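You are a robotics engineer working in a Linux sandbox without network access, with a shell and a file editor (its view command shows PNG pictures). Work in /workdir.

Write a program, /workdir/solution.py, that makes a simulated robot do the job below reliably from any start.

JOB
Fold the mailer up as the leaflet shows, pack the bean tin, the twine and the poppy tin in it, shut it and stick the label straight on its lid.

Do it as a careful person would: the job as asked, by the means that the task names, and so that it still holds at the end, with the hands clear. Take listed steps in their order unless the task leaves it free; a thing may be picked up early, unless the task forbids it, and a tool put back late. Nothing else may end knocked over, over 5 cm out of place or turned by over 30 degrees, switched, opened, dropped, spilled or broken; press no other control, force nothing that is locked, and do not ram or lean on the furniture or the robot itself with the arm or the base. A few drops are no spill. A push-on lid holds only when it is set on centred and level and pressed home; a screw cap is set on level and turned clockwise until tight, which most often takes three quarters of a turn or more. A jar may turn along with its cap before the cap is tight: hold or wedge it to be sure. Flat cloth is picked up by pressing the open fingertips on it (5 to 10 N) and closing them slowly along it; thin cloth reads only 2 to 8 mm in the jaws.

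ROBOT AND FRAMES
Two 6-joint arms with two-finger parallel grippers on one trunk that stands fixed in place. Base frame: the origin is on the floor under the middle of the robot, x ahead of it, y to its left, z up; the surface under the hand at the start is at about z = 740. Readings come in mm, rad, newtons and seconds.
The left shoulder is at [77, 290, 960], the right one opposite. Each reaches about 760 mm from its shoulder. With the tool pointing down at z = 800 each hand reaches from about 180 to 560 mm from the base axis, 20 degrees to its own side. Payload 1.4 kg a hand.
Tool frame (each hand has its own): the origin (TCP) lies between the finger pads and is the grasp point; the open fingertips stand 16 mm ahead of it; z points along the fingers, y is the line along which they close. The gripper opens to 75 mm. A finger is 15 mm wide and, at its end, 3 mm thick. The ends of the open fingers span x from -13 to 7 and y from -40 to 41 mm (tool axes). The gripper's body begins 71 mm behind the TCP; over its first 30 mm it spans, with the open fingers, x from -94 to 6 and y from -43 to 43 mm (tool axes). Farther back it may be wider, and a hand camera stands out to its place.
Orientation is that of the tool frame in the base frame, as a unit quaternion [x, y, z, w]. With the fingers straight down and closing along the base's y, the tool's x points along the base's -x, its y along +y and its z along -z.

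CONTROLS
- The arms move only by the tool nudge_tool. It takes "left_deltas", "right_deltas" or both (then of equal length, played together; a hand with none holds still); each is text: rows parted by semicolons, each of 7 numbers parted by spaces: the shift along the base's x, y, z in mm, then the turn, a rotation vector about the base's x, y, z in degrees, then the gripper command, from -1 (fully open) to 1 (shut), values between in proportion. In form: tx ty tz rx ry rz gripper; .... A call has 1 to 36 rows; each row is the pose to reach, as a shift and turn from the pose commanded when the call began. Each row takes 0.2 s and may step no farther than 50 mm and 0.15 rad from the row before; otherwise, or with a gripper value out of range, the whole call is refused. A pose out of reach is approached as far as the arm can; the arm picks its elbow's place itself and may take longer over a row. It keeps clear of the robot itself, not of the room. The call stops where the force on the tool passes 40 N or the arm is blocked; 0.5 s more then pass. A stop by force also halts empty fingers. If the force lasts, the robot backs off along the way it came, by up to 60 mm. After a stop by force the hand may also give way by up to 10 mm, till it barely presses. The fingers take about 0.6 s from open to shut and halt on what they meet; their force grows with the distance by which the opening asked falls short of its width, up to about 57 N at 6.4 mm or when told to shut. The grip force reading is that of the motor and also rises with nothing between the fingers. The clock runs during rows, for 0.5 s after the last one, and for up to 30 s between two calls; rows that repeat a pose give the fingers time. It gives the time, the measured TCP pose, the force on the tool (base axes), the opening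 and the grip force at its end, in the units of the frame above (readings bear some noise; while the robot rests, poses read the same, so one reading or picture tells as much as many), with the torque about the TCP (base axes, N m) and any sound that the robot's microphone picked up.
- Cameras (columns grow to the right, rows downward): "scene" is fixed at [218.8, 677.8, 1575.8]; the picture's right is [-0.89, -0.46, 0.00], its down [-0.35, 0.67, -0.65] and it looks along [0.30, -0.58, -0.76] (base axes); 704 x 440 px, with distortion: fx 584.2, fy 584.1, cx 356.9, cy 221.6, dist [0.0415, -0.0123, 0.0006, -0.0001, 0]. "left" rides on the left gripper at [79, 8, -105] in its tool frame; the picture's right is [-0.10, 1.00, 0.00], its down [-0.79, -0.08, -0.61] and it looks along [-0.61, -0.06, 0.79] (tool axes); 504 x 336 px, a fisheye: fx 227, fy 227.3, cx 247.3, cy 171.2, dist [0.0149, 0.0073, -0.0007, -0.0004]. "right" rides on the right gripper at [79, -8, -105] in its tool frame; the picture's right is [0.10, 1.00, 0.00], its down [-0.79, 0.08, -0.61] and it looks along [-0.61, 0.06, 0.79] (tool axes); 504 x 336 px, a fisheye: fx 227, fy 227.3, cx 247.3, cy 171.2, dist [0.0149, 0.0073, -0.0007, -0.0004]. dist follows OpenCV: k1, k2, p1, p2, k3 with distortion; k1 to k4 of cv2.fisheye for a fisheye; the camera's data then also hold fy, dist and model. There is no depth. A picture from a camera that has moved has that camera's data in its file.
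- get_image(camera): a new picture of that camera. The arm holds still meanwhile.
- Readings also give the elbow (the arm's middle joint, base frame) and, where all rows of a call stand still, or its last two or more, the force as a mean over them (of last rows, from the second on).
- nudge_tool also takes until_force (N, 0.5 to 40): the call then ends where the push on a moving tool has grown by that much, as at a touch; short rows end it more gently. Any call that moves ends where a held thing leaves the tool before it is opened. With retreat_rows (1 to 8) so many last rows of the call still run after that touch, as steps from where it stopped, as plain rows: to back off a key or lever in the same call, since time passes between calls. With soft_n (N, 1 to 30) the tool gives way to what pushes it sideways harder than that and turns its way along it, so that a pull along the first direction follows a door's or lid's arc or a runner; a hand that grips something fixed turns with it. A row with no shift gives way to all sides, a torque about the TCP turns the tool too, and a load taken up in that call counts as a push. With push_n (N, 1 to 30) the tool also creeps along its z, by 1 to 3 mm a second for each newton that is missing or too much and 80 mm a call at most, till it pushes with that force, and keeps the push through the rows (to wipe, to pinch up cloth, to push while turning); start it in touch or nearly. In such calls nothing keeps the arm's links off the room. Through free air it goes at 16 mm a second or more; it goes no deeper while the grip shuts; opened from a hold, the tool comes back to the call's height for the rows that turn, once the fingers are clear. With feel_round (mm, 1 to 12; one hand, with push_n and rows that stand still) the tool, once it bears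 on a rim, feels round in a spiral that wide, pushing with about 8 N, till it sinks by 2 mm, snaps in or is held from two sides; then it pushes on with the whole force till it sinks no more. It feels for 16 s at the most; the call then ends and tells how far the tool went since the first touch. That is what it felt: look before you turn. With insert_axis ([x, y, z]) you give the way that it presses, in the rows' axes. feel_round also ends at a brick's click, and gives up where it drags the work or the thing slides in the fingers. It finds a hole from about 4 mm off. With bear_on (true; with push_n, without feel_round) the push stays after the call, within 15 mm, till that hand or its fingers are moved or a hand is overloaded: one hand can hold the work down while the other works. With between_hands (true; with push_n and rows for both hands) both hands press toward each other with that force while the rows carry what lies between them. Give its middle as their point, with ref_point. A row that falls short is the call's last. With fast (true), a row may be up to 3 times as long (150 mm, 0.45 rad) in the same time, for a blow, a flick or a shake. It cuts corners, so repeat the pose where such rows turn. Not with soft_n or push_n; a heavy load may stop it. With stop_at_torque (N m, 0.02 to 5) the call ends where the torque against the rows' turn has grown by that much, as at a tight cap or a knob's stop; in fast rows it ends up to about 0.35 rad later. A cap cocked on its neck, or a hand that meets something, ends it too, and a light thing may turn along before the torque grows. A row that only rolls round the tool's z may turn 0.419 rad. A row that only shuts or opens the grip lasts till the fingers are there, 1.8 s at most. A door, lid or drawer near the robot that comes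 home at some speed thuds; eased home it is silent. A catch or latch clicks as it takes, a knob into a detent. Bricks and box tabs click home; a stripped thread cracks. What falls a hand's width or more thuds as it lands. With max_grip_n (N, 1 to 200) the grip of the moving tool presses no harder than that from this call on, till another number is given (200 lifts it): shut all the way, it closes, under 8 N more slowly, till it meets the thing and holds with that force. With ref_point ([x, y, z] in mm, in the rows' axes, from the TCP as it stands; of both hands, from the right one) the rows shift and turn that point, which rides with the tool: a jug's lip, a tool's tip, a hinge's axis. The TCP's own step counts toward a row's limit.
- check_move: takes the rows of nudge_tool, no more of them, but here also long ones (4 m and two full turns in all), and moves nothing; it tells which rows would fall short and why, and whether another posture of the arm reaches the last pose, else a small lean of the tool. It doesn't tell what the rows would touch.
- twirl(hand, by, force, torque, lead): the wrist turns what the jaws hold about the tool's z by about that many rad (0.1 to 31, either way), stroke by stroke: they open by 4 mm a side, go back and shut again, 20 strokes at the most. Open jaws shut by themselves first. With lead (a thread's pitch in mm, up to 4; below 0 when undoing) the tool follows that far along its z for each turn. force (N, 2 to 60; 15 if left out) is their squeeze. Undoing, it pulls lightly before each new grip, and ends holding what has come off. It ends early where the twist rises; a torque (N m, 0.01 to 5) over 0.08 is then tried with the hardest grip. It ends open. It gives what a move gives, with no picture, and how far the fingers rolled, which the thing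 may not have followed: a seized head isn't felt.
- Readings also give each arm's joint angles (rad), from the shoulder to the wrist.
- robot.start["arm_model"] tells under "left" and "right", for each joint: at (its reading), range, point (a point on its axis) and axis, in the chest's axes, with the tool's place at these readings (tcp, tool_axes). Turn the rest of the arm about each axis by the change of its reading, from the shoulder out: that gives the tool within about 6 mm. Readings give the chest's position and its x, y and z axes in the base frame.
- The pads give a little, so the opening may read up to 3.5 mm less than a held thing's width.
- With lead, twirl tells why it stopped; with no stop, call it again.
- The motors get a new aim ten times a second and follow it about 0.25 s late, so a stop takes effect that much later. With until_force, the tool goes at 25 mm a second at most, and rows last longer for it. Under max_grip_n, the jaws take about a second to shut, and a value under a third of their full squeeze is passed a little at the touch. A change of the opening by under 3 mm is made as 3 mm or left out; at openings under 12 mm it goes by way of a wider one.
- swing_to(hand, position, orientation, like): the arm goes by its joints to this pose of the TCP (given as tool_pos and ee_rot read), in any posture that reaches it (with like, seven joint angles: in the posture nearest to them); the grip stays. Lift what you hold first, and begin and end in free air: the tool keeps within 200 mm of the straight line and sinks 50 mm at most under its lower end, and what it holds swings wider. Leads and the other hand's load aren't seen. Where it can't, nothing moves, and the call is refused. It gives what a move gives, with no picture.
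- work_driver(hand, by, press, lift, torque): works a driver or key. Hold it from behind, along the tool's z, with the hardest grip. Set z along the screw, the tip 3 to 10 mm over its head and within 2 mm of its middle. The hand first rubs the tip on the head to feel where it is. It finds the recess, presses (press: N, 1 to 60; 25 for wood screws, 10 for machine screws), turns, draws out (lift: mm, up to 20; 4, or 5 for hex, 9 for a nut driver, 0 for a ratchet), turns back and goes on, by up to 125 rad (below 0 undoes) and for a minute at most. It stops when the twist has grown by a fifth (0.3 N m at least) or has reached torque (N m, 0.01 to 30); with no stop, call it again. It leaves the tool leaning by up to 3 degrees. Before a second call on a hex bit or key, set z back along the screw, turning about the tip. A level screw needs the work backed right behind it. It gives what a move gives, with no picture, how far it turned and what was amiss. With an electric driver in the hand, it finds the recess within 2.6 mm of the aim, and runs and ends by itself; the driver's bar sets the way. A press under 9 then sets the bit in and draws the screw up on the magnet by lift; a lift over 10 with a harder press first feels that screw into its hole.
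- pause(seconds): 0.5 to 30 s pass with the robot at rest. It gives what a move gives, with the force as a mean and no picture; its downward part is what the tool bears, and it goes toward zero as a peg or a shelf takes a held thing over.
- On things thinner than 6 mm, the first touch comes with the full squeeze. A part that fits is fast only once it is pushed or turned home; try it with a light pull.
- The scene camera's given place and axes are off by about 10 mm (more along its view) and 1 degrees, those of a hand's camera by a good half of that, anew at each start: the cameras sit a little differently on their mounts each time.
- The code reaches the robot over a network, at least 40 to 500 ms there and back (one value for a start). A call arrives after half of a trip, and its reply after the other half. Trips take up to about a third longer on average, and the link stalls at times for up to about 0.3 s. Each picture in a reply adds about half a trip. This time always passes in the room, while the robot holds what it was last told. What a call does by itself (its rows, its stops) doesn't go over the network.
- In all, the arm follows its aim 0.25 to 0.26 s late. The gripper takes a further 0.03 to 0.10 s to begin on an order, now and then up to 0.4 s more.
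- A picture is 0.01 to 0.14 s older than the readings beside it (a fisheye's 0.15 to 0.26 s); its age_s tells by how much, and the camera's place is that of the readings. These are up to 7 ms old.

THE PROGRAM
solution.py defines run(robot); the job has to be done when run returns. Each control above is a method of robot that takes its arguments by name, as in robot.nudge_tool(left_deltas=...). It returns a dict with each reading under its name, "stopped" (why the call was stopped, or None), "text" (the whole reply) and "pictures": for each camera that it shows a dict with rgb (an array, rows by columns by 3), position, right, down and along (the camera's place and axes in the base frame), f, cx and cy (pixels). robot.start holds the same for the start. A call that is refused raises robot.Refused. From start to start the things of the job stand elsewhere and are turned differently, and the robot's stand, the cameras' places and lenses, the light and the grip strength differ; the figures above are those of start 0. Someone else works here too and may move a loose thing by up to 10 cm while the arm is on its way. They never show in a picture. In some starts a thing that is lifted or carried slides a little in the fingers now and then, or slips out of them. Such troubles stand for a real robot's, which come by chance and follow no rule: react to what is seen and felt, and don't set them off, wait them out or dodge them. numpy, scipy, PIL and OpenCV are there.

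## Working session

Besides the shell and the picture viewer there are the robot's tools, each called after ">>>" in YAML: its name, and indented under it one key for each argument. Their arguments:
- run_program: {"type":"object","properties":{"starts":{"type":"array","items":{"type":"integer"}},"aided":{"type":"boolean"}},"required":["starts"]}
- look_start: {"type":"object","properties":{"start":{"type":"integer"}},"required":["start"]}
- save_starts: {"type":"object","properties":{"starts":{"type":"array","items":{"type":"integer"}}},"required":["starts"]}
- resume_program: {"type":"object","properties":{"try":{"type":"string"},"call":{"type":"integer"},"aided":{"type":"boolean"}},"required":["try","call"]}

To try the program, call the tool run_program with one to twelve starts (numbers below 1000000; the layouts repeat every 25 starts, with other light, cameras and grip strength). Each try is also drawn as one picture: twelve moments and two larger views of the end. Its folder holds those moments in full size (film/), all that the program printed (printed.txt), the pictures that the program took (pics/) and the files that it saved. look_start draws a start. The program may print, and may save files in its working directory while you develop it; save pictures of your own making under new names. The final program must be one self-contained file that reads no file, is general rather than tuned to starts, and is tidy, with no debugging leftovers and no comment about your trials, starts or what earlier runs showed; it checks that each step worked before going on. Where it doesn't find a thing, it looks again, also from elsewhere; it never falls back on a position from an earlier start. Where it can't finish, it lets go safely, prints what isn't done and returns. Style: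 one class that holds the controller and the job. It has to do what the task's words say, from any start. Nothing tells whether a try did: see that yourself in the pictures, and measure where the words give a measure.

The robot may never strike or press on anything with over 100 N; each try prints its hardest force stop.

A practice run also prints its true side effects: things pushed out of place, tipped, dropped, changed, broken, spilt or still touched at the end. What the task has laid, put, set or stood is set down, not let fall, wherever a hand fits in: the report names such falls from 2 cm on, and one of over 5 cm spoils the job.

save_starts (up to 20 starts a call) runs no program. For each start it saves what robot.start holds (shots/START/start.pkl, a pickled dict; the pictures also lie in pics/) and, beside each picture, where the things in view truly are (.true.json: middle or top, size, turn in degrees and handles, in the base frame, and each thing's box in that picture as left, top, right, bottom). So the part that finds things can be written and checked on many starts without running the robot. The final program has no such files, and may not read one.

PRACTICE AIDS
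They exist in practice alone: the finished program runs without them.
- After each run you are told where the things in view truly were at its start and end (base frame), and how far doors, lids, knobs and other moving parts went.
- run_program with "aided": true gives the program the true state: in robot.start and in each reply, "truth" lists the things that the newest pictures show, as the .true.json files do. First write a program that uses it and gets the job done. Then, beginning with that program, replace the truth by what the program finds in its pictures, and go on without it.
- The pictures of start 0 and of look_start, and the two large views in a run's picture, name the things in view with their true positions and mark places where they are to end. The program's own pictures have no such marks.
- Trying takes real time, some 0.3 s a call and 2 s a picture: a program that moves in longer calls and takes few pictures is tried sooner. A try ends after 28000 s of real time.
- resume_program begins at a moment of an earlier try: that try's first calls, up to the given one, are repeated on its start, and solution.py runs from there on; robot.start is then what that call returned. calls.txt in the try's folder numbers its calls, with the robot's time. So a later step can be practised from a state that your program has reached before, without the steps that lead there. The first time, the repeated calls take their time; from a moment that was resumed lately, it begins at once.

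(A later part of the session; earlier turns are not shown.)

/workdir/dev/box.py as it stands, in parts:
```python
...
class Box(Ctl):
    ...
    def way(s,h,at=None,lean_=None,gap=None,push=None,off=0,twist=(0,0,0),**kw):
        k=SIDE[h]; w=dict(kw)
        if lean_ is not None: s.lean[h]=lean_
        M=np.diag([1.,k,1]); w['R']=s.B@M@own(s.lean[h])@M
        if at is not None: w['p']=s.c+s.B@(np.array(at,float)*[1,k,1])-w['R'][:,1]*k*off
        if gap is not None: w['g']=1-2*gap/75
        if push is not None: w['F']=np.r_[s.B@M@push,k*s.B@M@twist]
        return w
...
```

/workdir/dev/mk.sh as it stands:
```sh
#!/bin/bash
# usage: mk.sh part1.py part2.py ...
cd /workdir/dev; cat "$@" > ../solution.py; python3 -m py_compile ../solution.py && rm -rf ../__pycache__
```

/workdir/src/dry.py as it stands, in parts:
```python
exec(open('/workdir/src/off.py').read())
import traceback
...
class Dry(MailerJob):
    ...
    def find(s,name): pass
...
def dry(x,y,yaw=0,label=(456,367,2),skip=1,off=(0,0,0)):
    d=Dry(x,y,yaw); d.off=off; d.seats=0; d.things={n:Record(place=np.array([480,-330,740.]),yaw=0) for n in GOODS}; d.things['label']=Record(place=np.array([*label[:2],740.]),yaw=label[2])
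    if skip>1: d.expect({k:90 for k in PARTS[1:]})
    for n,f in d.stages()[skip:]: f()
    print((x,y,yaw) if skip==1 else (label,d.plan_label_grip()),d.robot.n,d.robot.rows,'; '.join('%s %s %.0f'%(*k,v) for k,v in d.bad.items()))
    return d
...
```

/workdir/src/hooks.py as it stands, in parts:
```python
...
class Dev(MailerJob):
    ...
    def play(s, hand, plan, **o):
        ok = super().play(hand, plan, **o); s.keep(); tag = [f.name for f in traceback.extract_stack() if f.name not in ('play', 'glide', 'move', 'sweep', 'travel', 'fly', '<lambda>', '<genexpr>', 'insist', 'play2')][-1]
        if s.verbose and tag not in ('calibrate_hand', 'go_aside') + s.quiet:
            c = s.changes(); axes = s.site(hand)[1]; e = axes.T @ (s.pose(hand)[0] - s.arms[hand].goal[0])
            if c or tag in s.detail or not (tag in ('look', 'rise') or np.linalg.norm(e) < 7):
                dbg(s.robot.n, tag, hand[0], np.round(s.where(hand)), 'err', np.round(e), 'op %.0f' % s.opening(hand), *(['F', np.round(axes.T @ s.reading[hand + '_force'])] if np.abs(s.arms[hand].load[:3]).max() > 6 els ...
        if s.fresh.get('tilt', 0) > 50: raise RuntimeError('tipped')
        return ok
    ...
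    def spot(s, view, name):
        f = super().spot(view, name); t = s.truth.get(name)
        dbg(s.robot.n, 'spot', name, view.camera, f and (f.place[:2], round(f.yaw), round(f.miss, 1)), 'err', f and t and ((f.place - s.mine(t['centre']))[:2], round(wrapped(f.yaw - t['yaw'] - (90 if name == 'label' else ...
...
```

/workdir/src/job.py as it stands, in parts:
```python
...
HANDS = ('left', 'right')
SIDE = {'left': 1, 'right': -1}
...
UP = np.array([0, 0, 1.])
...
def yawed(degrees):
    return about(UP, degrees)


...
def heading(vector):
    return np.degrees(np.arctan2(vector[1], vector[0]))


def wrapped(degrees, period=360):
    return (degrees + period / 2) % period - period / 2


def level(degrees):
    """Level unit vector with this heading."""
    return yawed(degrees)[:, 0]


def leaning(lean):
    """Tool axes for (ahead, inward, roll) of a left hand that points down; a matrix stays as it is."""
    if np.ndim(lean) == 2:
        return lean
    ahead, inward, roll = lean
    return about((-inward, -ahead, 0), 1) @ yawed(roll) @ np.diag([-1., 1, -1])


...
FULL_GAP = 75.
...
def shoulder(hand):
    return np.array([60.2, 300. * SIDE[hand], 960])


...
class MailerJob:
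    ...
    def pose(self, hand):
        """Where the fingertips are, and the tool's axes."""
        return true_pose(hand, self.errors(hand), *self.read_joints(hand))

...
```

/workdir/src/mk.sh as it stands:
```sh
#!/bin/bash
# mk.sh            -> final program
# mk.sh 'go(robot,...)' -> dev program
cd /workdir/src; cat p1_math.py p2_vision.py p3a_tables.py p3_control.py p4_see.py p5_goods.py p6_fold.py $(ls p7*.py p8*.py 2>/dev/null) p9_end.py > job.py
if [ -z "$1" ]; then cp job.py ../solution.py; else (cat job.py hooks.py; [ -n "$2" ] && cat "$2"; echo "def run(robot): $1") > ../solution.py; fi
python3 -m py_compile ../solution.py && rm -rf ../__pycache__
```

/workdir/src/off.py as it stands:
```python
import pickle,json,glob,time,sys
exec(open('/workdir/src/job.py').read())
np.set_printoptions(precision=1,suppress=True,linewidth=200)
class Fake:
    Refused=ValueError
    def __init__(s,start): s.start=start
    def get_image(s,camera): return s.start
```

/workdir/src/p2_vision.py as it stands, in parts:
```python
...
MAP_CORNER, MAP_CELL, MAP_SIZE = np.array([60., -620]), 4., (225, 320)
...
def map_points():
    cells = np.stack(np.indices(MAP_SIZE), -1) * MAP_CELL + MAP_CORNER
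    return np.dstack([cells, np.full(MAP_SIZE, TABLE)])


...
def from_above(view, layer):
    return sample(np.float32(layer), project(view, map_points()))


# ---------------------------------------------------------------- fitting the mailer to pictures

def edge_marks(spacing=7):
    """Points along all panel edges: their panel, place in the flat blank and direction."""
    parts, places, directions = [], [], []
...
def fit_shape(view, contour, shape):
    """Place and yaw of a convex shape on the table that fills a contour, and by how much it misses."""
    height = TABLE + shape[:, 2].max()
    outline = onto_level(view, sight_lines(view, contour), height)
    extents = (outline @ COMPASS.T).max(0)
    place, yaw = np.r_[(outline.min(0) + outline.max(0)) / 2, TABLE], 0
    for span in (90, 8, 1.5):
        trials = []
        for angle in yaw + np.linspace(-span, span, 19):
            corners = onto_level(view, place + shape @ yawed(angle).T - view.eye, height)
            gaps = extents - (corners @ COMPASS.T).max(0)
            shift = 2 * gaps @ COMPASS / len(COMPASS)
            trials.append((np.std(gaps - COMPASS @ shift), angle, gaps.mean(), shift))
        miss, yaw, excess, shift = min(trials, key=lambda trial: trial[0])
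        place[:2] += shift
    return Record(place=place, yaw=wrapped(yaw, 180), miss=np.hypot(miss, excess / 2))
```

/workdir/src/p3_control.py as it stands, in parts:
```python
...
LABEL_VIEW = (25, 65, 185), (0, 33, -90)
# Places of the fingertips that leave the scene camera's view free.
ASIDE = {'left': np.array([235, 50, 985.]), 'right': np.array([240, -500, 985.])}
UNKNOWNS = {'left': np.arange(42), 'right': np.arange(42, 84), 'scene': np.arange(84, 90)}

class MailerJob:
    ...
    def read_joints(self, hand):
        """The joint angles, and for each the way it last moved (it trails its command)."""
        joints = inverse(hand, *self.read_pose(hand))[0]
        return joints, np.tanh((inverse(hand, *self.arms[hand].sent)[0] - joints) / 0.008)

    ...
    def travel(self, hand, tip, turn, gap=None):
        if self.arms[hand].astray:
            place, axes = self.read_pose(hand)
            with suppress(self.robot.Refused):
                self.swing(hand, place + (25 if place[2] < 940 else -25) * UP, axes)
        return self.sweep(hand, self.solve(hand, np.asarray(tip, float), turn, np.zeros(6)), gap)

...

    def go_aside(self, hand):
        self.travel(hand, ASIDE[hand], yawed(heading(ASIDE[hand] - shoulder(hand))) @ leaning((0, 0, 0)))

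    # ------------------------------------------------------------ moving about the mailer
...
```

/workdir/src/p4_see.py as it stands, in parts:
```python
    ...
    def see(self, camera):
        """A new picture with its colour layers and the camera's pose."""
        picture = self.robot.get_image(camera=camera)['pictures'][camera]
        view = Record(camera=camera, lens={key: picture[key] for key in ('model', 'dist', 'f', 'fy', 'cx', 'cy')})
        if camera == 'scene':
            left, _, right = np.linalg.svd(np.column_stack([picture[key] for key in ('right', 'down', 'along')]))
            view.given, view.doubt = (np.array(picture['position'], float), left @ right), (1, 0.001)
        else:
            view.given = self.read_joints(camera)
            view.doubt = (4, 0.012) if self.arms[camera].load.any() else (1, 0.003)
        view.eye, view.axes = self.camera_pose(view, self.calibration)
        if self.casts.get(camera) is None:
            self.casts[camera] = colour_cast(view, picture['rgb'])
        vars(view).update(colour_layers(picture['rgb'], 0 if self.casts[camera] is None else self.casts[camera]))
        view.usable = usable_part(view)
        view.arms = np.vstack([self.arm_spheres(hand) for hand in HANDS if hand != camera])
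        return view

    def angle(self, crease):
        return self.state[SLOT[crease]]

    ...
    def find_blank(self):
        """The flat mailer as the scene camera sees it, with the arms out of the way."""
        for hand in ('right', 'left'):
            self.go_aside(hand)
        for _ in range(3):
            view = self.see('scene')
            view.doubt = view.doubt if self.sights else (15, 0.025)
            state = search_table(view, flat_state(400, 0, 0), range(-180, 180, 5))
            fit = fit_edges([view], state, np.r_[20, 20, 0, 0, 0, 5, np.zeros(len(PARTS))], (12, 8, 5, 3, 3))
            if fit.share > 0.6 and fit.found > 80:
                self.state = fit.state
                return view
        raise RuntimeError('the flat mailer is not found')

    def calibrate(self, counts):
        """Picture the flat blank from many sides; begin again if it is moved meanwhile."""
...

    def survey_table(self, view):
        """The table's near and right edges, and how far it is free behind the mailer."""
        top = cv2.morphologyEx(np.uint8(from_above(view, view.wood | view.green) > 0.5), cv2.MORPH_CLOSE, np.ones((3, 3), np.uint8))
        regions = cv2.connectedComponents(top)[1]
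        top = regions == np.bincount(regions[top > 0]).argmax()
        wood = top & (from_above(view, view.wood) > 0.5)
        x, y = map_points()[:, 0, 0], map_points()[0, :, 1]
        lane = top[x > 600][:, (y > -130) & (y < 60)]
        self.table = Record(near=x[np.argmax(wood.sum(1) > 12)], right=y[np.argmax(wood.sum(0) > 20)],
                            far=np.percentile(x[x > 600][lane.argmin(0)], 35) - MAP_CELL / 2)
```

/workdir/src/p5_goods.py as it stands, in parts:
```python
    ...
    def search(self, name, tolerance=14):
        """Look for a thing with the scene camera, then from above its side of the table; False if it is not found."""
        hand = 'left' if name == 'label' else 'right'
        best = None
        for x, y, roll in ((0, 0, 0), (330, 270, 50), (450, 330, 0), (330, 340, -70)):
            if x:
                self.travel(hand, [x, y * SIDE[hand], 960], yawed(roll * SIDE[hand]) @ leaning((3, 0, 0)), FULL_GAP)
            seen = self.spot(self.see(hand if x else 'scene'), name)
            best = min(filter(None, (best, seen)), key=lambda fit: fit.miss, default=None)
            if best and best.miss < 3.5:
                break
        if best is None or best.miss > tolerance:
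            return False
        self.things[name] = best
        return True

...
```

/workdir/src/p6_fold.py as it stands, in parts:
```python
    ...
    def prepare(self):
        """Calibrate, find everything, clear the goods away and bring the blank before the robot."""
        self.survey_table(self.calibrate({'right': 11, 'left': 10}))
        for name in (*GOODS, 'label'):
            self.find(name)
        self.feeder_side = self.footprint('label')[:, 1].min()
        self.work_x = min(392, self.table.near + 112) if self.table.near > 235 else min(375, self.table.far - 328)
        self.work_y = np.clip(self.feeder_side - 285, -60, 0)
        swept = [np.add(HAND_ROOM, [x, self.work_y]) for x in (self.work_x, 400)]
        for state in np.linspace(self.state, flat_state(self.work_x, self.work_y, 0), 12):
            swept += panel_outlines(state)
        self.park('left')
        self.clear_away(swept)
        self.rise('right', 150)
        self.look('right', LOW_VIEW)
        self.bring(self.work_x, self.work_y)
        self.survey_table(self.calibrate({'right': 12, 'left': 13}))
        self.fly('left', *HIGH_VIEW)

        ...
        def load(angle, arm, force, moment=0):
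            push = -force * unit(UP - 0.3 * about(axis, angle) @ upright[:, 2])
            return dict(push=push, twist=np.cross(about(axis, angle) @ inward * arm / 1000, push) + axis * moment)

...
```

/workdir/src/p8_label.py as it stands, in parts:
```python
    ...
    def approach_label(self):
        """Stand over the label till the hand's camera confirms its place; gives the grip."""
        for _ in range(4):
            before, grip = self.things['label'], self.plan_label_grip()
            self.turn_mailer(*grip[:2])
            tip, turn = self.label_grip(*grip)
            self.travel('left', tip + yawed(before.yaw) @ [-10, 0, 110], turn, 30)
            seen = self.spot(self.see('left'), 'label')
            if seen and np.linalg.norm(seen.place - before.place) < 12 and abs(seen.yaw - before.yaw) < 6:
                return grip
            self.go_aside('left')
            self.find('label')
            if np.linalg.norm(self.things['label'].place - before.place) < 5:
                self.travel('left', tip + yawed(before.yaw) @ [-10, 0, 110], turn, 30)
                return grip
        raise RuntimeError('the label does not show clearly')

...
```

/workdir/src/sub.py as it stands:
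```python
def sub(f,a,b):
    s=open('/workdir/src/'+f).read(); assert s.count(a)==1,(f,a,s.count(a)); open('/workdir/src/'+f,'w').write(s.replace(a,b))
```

View /tmp/m.png

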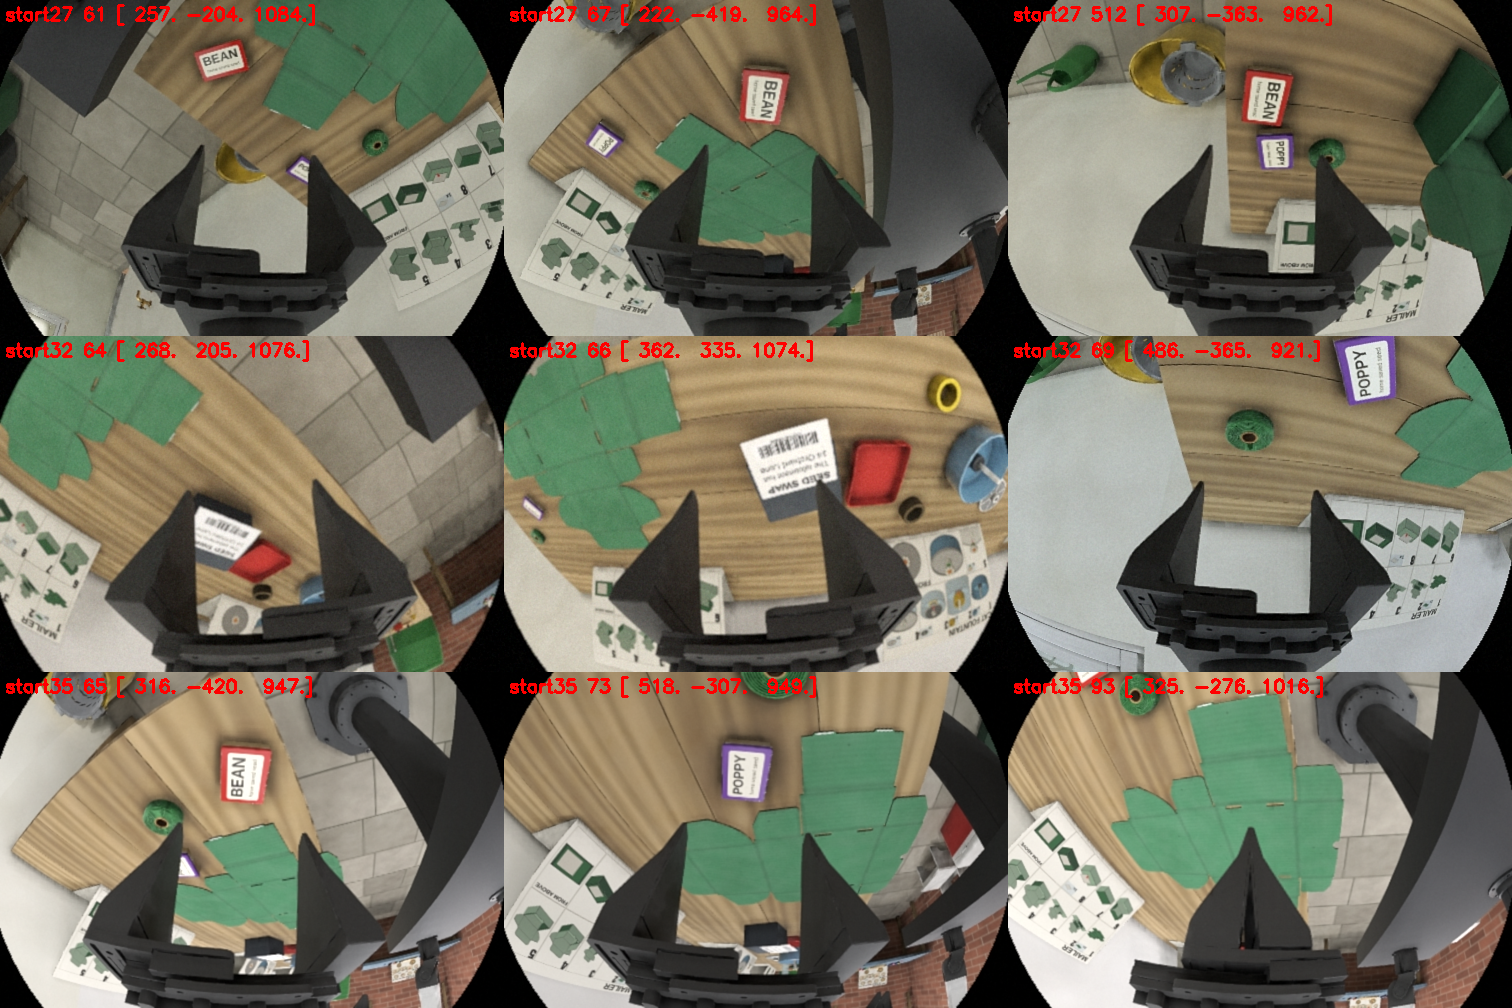

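```bash
cd /workdir/src; cat > /tmp/e.py <<'E'
import sys; sys.path.insert(0,'/workdir/src')
from sub import sub
sub('p3_control.py','''# Places of the fingertips that leave the scene camera's view free.
ASIDE = {'left': np.array([235, 50, 985.]), 'right': np.array([240, -500, 985.])}
''','''# Places (ahead, outward) from which a hand's camera overlooks its own side of the table.
OVERLOOKS = (300, 300), (480, 300), (390, 420)
''')
sub('p3_control.py','''    def go_aside(self, hand):
        self.travel(hand, ASIDE[hand], yawed(heading(ASIDE[hand] - shoulder(hand))) @ leaning((0, 0, 0)))
''','''    def spread_arms(self):
        """Swing both arms out of the scene camera's view of the table."""
        for hand in HANDS:
            outward = 112 * SIDE[hand]
            self.travel(hand, shoulder(hand) + 280 * level(outward) + 25 * UP, yawed(outward) @ leaning((0, 0, 0)))
''')
sub('p4_see.py','''            view.given, view.doubt = (np.array(picture['position'], float), left @ right), (1, 0.001)
        else:
            view.given = self.read_joints(camera)
            view.doubt = (4, 0.012) if self.arms[camera].load.any() else (1, 0.003)
''','''            view.given, view.doubt = (np.array(picture['position'], float), left @ right), (1, 0.001)
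        else:
            view.given = self.read_joints(camera)
            view.doubt = (4, 0.012) if self.arms[camera].load.any() else (1, 0.003)
        if not any(sight.camera == camera for sight in self.sights):
            view.doubt = 15, 0.025 if camera == 'scene' else 0.07
''')
sub('p4_see.py','''    def angle(self, crease):
''','''    def overlook(self, hand, ahead, outward, roll=0):
        """A picture of the table from high over a place on the hand's own side."""
        self.travel(hand, [ahead, outward * SIDE[hand], 960], yawed(roll * SIDE[hand]) @ leaning((3, 0, 0)), 0)
        return self.see(hand)

    def angle(self, crease):
''')
sub('p4_see.py','''        """The flat mailer as the scene camera sees it, with the arms out of the way."""
        for hand in ('right', 'left'):
            self.go_aside(hand)
        for _ in range(3):
            view = self.see('scene')
            view.doubt = view.doubt if self.sights else (15, 0.025)
''','''        """The flat mailer as the scene camera sees it with the arms out of the way, or else as a hand's camera does."""
        for camera in ('scene', 'scene', 'right', 'left'):
            self.spread_arms()
            view = self.see(camera) if camera == 'scene' else self.overlook(camera, 340, 30)
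''')
s=open('p4_see.py').read(); i=s.index('    def survey_table')
s=s[:i]+'''    def survey_table(self, view):
        """How far the table is free behind the mailer in this view, and its near and right edges as seen from above."""
        x, y = map_points()[:, 0, 0], map_points()[0, :, 1]
        lane = table_top(view)[x > 600][:, (y > -130) & (y < 60)]
        above = self.overlook('right', 400, 290, 90)
        wood = table_top(above) & (from_above(above, above.wood) > 0.5)
        columns, rows = wood[:, (y > -360) & (y < -210)].T, wood[(x > 340) & (x < 650)]
        self.table = Record(near=np.percentile(x[columns[columns.any(1)].argmax(1)], 25),
                            right=np.median(y[rows[rows.any(1)].argmax(1)]),
                            far=np.percentile(x[x > 600][lane.argmin(0)], 35) - MAP_CELL / 2)
'''
open('p4_see.py','w').write(s)
sub('p2_vision.py','''

# ---------------------------------------------------------------- fitting the mailer to pictures
''','''

def table_top(view):
    """A map of the bare table and the card on it."""
    top = cv2.morphologyEx(np.uint8(from_above(view, view.wood | view.green) > 0.5), cv2.MORPH_CLOSE, np.ones((3, 3), np.uint8))
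    regions = cv2.connectedComponents(top)[1]
    return regions == np.bincount(regions[top > 0]).argmax()


# ---------------------------------------------------------------- fitting the mailer to pictures
''')
sub('p2_vision.py','''    """Place and yaw of a convex shape on the table that fills a contour, and by how much it misses."""''',
'''    """Place and yaw of a convex shape on the table that fills a contour, and by how much it may miss."""''')
sub('p2_vision.py','''    return Record(place=place, yaw=wrapped(yaw, 180), miss=np.hypot(miss, excess / 2))''',
'''    pixel = np.sum((place - view.eye) ** 2) / (view.eye[2] - height) / view.lens['f']
    return Record(place=place, yaw=wrapped(yaw, 180), miss=np.linalg.norm([miss, excess / 2, 0.6 * pixel]))''')
sub('p5_goods.py','''        best = None
        for x, y, roll in ((0, 0, 0), (330, 270, 50), (450, 330, 0), (330, 340, -70)):
            if x:
                self.travel(hand, [x, y * SIDE[hand], 960], yawed(roll * SIDE[hand]) @ leaning((3, 0, 0)), FULL_GAP)
            seen = self.spot(self.see(hand if x else 'scene'), name)
            best = min(filter(None, (best, seen)), key=lambda fit: fit.miss, default=None)
            if best and best.miss < 3.5:
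                break
''','''        best = self.spot(self.see('scene'), name)
        for place in sorted(OVERLOOKS, key=lambda place: abs(place[0] - best.place[0]) if best else 0):
            if best is None or best.miss > 3.3:
                seen = self.spot(self.overlook(hand, *place), name)
                best = min(filter(None, (best, seen)), key=lambda fit: fit.miss, default=None)
''')
sub('p6_fold.py','''        self.survey_table(self.calibrate({'right': 11, 'left': 10}))
        for name''','''        self.survey_table(self.calibrate({'right': 11, 'left': 10}))
        self.spread_arms()
        for name''')
sub('p6_fold.py','''        self.survey_table(self.calibrate({'right': 12, 'left': 13}))
''','''        self.calibrate({'right': 12, 'left': 13})
''')
sub('p8_label.py','''            self.go_aside('left')
            self.find('label')
            if np''','''            self.spread_arms()
            self.find('label')
            if np''')
sub('p8_label.py','''            self.go_aside('left')
            self.find('label')
            self.park''','''            self.spread_arms()
            self.find('label')
            self.park''')
sub('hooks.py',"'go_aside')","'spread_arms')")
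E
python3 /tmp/e.py; grep -n "go_aside\|ASIDE" p*.py dry.py; sed -n 110,175p p6_fold.py; cat dry.py | head -70
```

```text
                          step(gap=gap), max_grip_n=14)
                if self.reading[hand + '_grip_force'] > 9:
                    return

        overhangs = self.waypoint(hand, edge)['tip'][0] < self.table.near - 4
        foot, arm = (edge + inward * 70, half) if overhangs else (edge - inward * spare, -half)
        self.fly(hand, turned(foot, arm, -9)['at'] + 70 * UP, about(axis, -9) @ upright, FULL_GAP)
        self.move(hand, turned(foot + 22 * UP, arm, -9), turned(foot + 12 * UP, arm, -9, pace=4))
        foot -= 0.8 * (closing_line(arm) - foot) * [1, 1, 0]
        self.move(hand, turned(foot - 3 * UP, arm, -9, pace=3))
        if overhangs:
            self.anchor(hand, turned=True)
            self.move(hand, step(**load(0, half, 18), rows=2), step(gap=52, rows=2), max_grip_n=14)
        else:
            grip()
            if self.opening(hand) < length - 3.5:
                grip()
        start, gap = tilt(), self.opening(hand)
        self.anchor(hand, turned=True)
        arm = max(gap, length) - gap / 2
        foot = closing_line(arm)
        self.move(hand, turned(foot, arm, start, **load(start, 0.7 * arm, 17), gap=max(0, gap - 15), rows=3),
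                  *(turned(foot, arm, angle, **load(angle, arm, 17 - angle / 20, 0.15), rows=2 if angle == 3 else 1)
                    for angle in (3, *np.linspace(8, top, int(top / 5.5)))), wait(2), max_grip_n=12)
        self.move(hand, step(gap=FULL_GAP), max_grip_n=200)
        self.move(hand, step(push=NO_PUSH, rows=2), turned(foot + 22 * UP, arm, top - 8), turned(foot + 110 * UP, arm, 0, pace=25))

    def break_crease(self, hand, crease, edge, inward, lean, top, length):
        def act(attempt):
            if not self.near(self.work_x, self.work_y, (22, 26, 7)):
                self.bring(self.work_x, self.work_y)
            self.fly(OTHER[hand], *HIGH_VIEW)
            self.prise(hand, edge, inward, lean, top, length, (5, 8, 3)[attempt % 3])
            self.look(hand, LOW_VIEW, {crease: (-4, 40), **({'base': (0, 28)} if crease == 'back' else {})})

        self.until(f'the {crease} crease is not broken', lambda: self.angle(crease) > 9, act, 14)

    def break_creases(self):
        """Lift the edges off the table a little, so that a finger can get under them."""
        self.look('right', LOW_VIEW)
        self.break_crease('right', 'front', (-134.3, 70), (1, 0), (0, 10, -90), 45, 73)
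        for hand in ('right', 'left'):
            self.break_crease(hand, hand + ' inner', (0, STRIP_END), (0, -1), (14, 0, 0), 50, 70.5)
        self.break_crease('right', 'back', (131.4, 123), (-1, 0), (0, -5, -90), 62, 70)
        self.bring(np.clip(self.angle('x'), 372, 390), self.work_y)
        self.fly('left', *HIGH_VIEW)

    # ------------------------------------------------------------ front and back walls

    def behind_back_wall(self, angle, radius, off, lean, push=1., slide=0., y=62):
        """The step that puts the fingertips behind the back wall or the lid, this far from the bottom crease."""
        turn, shift = panel('back', back=angle)
        return step(turn @ [WALL_X + radius, y, -off] + shift, lean, push=turn @ [-slide, 0, push], pace=20)

    def reach_behind_lid(self, hand):
        """Bring the fingertips behind the tuck flap; gives the angle at which they stand."""
        if self.angle('back') < 50:
            self.fly(hand, (200, 250, 150), (25, 45, 0), 0)
            self.move(hand, step((262, 135, 62), (30, 62, 0), pace=25), step((270, 110, 42), (30, 65, 0)), step((274, 62, 38)))
            return 0
        self.fly(hand, (30, 230, 220), (15, 45, 0), 0)
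        self.move(hand, self.behind_back_wall(50, 215, 25, (20, 55, 10), 0, y=150),
                  self.behind_back_wall(50, 215, 25, (20, 66, 10), 0))
        return 50

    def fold_back_wall(self, attempt):
exec(open('/workdir/src/off.py').read())
import traceback
class DryRobot:
    Refused=ValueError
    def __init__(s,start): s.start=dict(start); s.r=dict(start,text='',stopped=None); s.n=0; s.rows=0
    def set(s,h,p,R): s.r=dict(s.r); s.r[h+'_tool_pos']=p; s.r[h+'_ee_rot']=Rotation.from_matrix(R).as_quat(); return s.r
    def nudge_tool(s,**k):
        h='left' if 'left_deltas' in k else 'right'; rows=k[h+'_deltas'].split(';'); v=np.array(rows[-1].split(),float); s.n+=1; s.rows+=len(rows)
        s.r[h+'_opening']=48 if v[6]>0.99 else (1-v[6])*37.5; s.r[h+'_grip_force']=12; s.r['text']='click click'
        p0,R0=s.job.arms[h].sent; s.poses+=[(p0+w[:3],rotation(np.radians(w[3:6]))@R0,w[6]) for w in (np.array(r.split(),float) for r in rows)]
        a=s.job.arms[h]; return s.set(h,*forward(h,a.joints))
    def swing_to(s,hand,position,orientation,like): return s.set(hand,np.array(position),Rotation.from_quat(orientation).as_matrix())
class Dry(MailerJob):
    def __init__(s,x,y,yaw=0):
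        super().__init__(DryRobot(pickle.load(open('/workdir/shots/1/start.pkl','rb')))); s.robot.job=s; s.state=flat_state(x,y,yaw); s.bad={}; s.log=[]
        s.table=Record(near=210,right=-404,far=720); s.work_x,s.work_y,s.feeder_side=x,y,300
    def flag(s,kind,v):
        tag=[f.name for f in traceback.extract_stack() if f.name not in('flag','solve','play','glide','move','sweep','travel','fly','<lambda>','<genexpr>','insist')][-1]
        s.bad[tag,kind]=max(v,s.bad.get((tag,kind),0))
    def solve(s,hand,tip,turn,motion):
        m=reach_margin(hand,tip,turn)
        if m<0.06:
            t=within_reach(hand,tip,turn); d=np.degrees(np.linalg.norm(rotvec(t@turn.T))); j=inverse(hand,tip-turn@TIP,turn)[0]; k=np.minimum(j-JOINT_LOW,JOINT_HIGH-j)
            s.flag(hand[0]+(' tilt' if d else ' j%d'%(k.argmin()+1) if k.min()<=m+1e-6 else ' span'),d or -m*100)
        p=tip-turn@TIP; t=(clear_of_trunk(p,turn)[0]-p)[0]
        if t>0: s.flag(hand[0]+' trunk',t)
        return inverse(hand,p,turn)[0] if m<-0.25 and not d else super().solve(hand,tip,turn,motion)
    def look(s,hand,stance=HIGH_VIEW,unsure=None):
        s.fly(hand,*stance)
        for k in unsure or ():
            if s.angle(k)==0 and k not in('lid','base') and stance is LOW_VIEW: s.expect({k:18})
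    def find(s,name): pass
    def see(s,c): return None
    def label_on_lid(s): s.fly('right',*LABEL_VIEW); return Record(place=np.zeros(3),yaw=0)
    def spot(s,v,name): return s.things[name]
    def search(s,*a): return True
    def bring(s,*a): pass
    def carry(s,hand,x,y,yaw,press): super().carry(hand,x+s.off[0],y+s.off[1],yaw+s.off[2],press)
    def until(s,what,done,act,tries=3):
        if 'slid into' in what: return act(0)
        return super().until(what,done,act,tries)
    def seat_strip(s,hand):
        super().seat_strip(hand); s.seats+=1; return s.seats%2==0
    def fold_ear(s,hand,wall,f):
        super().fold_ear(hand,wall,f); s.expect({'back':70} if wall=='back' else {})
    def square_back_wall(s,hand):
        try: super().square_back_wall(hand)
        except RuntimeError: s.expect({'back':87})
    def play(s,hand,plan,**o):
        tag=[f.name for f in traceback.extract_stack() if f.name not in('flag','solve','play','glide','move','sweep','travel','fly','<lambda>','<genexpr>','insist','look','until')][-1]
        s.robot.poses=[]; other=s.arms[OTHER[hand]]; ok=super().play(hand,plan,**o)
        s.log.append((tag,hand,s.robot.poses,(*other.sent,1-2*other.gap/FULL_GAP),[j for j,*_ in plan],other.joints,s.state.copy())); return ok
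    def pick(s,name,p): s.travel('right',[480,-330,780],leaning((p[0],0,0)),0)
def dry(x,y,yaw=0,label=(456,367,2),skip=1,off=(0,0,0)):
    d=Dry(x,y,yaw); d.off=off; d.seats=0; d.things={n:Record(place=np.array([480,-330,740.]),yaw=0) for n in GOODS}; d.things['label']=Record(place=np.array([*label[:2],740.]),yaw=label[2])
    if skip>1: d.expect({k:90 for k in PARTS[1:]})
    for n,f in d.stages()[skip:]: f()
    print((x,y,yaw) if skip==1 else (label,d.plan_label_grip()),d.robot.n,d.robot.rows,'; '.join('%s %s %.0f'%(*k,v) for k,v in d.bad.items()))
    return d
if __name__=='__main__':
    for a in((361,-40),(380,0),(380,-60,3),(400,-30,3)): dry(*a)
    for L in [(602,398,-27),(456,309,31),(385,418,-32),(370,376,35),(303,336,-33),(300,300,0),(300,460,35),(300,460,-35),(300,300,35),(600,460,-36),(330,330,-10)]: dry(390,-30,0,L,10)
```

```bash
cd /workdir/src; sed -i 's/    def see(s,c): return None/    def see(s,c): return None/' dry.py; ./mk.sh >/dev/null; python3 - <<'E'
exec(open('/workdir/src/dry.py').read().split("if __name__")[0])
d=Dry(380,0); d.spread_arms()
for h in HANDS: print(h,d.arms[h].joints,d.pose(h)[0])
for h in HANDS:
    for p in OVERLOOKS+((340,30),(400,290,90)):
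        d.overlook(h,*p); print(h,p,d.arms[h].joints,d.pose(h)[0],d.pose(h)[1][:,2].round(2))
    d.spread_arms()
print(d.bad)
print(min(p[0][2] for l in d.log for p in l[2]))
E
./mk.sh "go(robot,until=$(( $(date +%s) + 8400 )))"
```

```text
left [-2.   0.2  1.5  1.4  1.6  0. ] [-44.7 559.6 985. ]
right [-2.   0.2  1.5  1.4  1.6  0. ] [ -44.7 -559.6  985. ]
left (300, 300) [-0.  -0.   1.9  1.3  1.6 -0. ] [300. 300. 960.] [ 0.1  0.  -1. ]
left (480, 300) [-0.   0.7  0.9  1.5  1.6 -0. ] [480. 300. 960.] [ 0.1  0.  -1. ]
left (390, 420) [-0.3  0.4  1.3  1.3  1.6 -0.3] [390. 420. 960.] [ 0.1 -0.  -1. ]
left (340, 30) [0.7 0.6 1.1 1.4 1.6 0.7] [340.  30. 960.] [ 0.1 -0.  -1. ]
left (400, 290, 90) [-0.1  0.3  1.5  1.3  1.6  1.5] [400. 290. 960.] [-0.   0.1 -1. ]
right (300, 300) [ 0.  -0.   1.9  1.3  1.6  0. ] [ 300. -300.  960.] [ 0.1  0.  -1. ]
right (480, 300) [0.  0.7 0.9 1.5 1.6 0. ] [ 480. -300.  960.] [ 0.1  0.  -1. ]
right (390, 420) [-0.3  0.4  1.3  1.3  1.6 -0.3] [ 390. -420.  960.] [ 0.1  0.  -1. ]
right (340, 30) [0.7 0.6 1.1 1.4 1.6 0.7] [340. -30. 960.] [ 0.1  0.  -1. ]
right (400, 290, 90) [-0.1  0.3  1.5  1.3  1.6  1.5] [ 400. -290.  960.] [-0.  -0.1 -1. ]
{('overlook', 'l tilt'): np.float64(1.999999999999995), ('overlook', 'r tilt'): np.float64(1.999999999999995)}
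951.15
```

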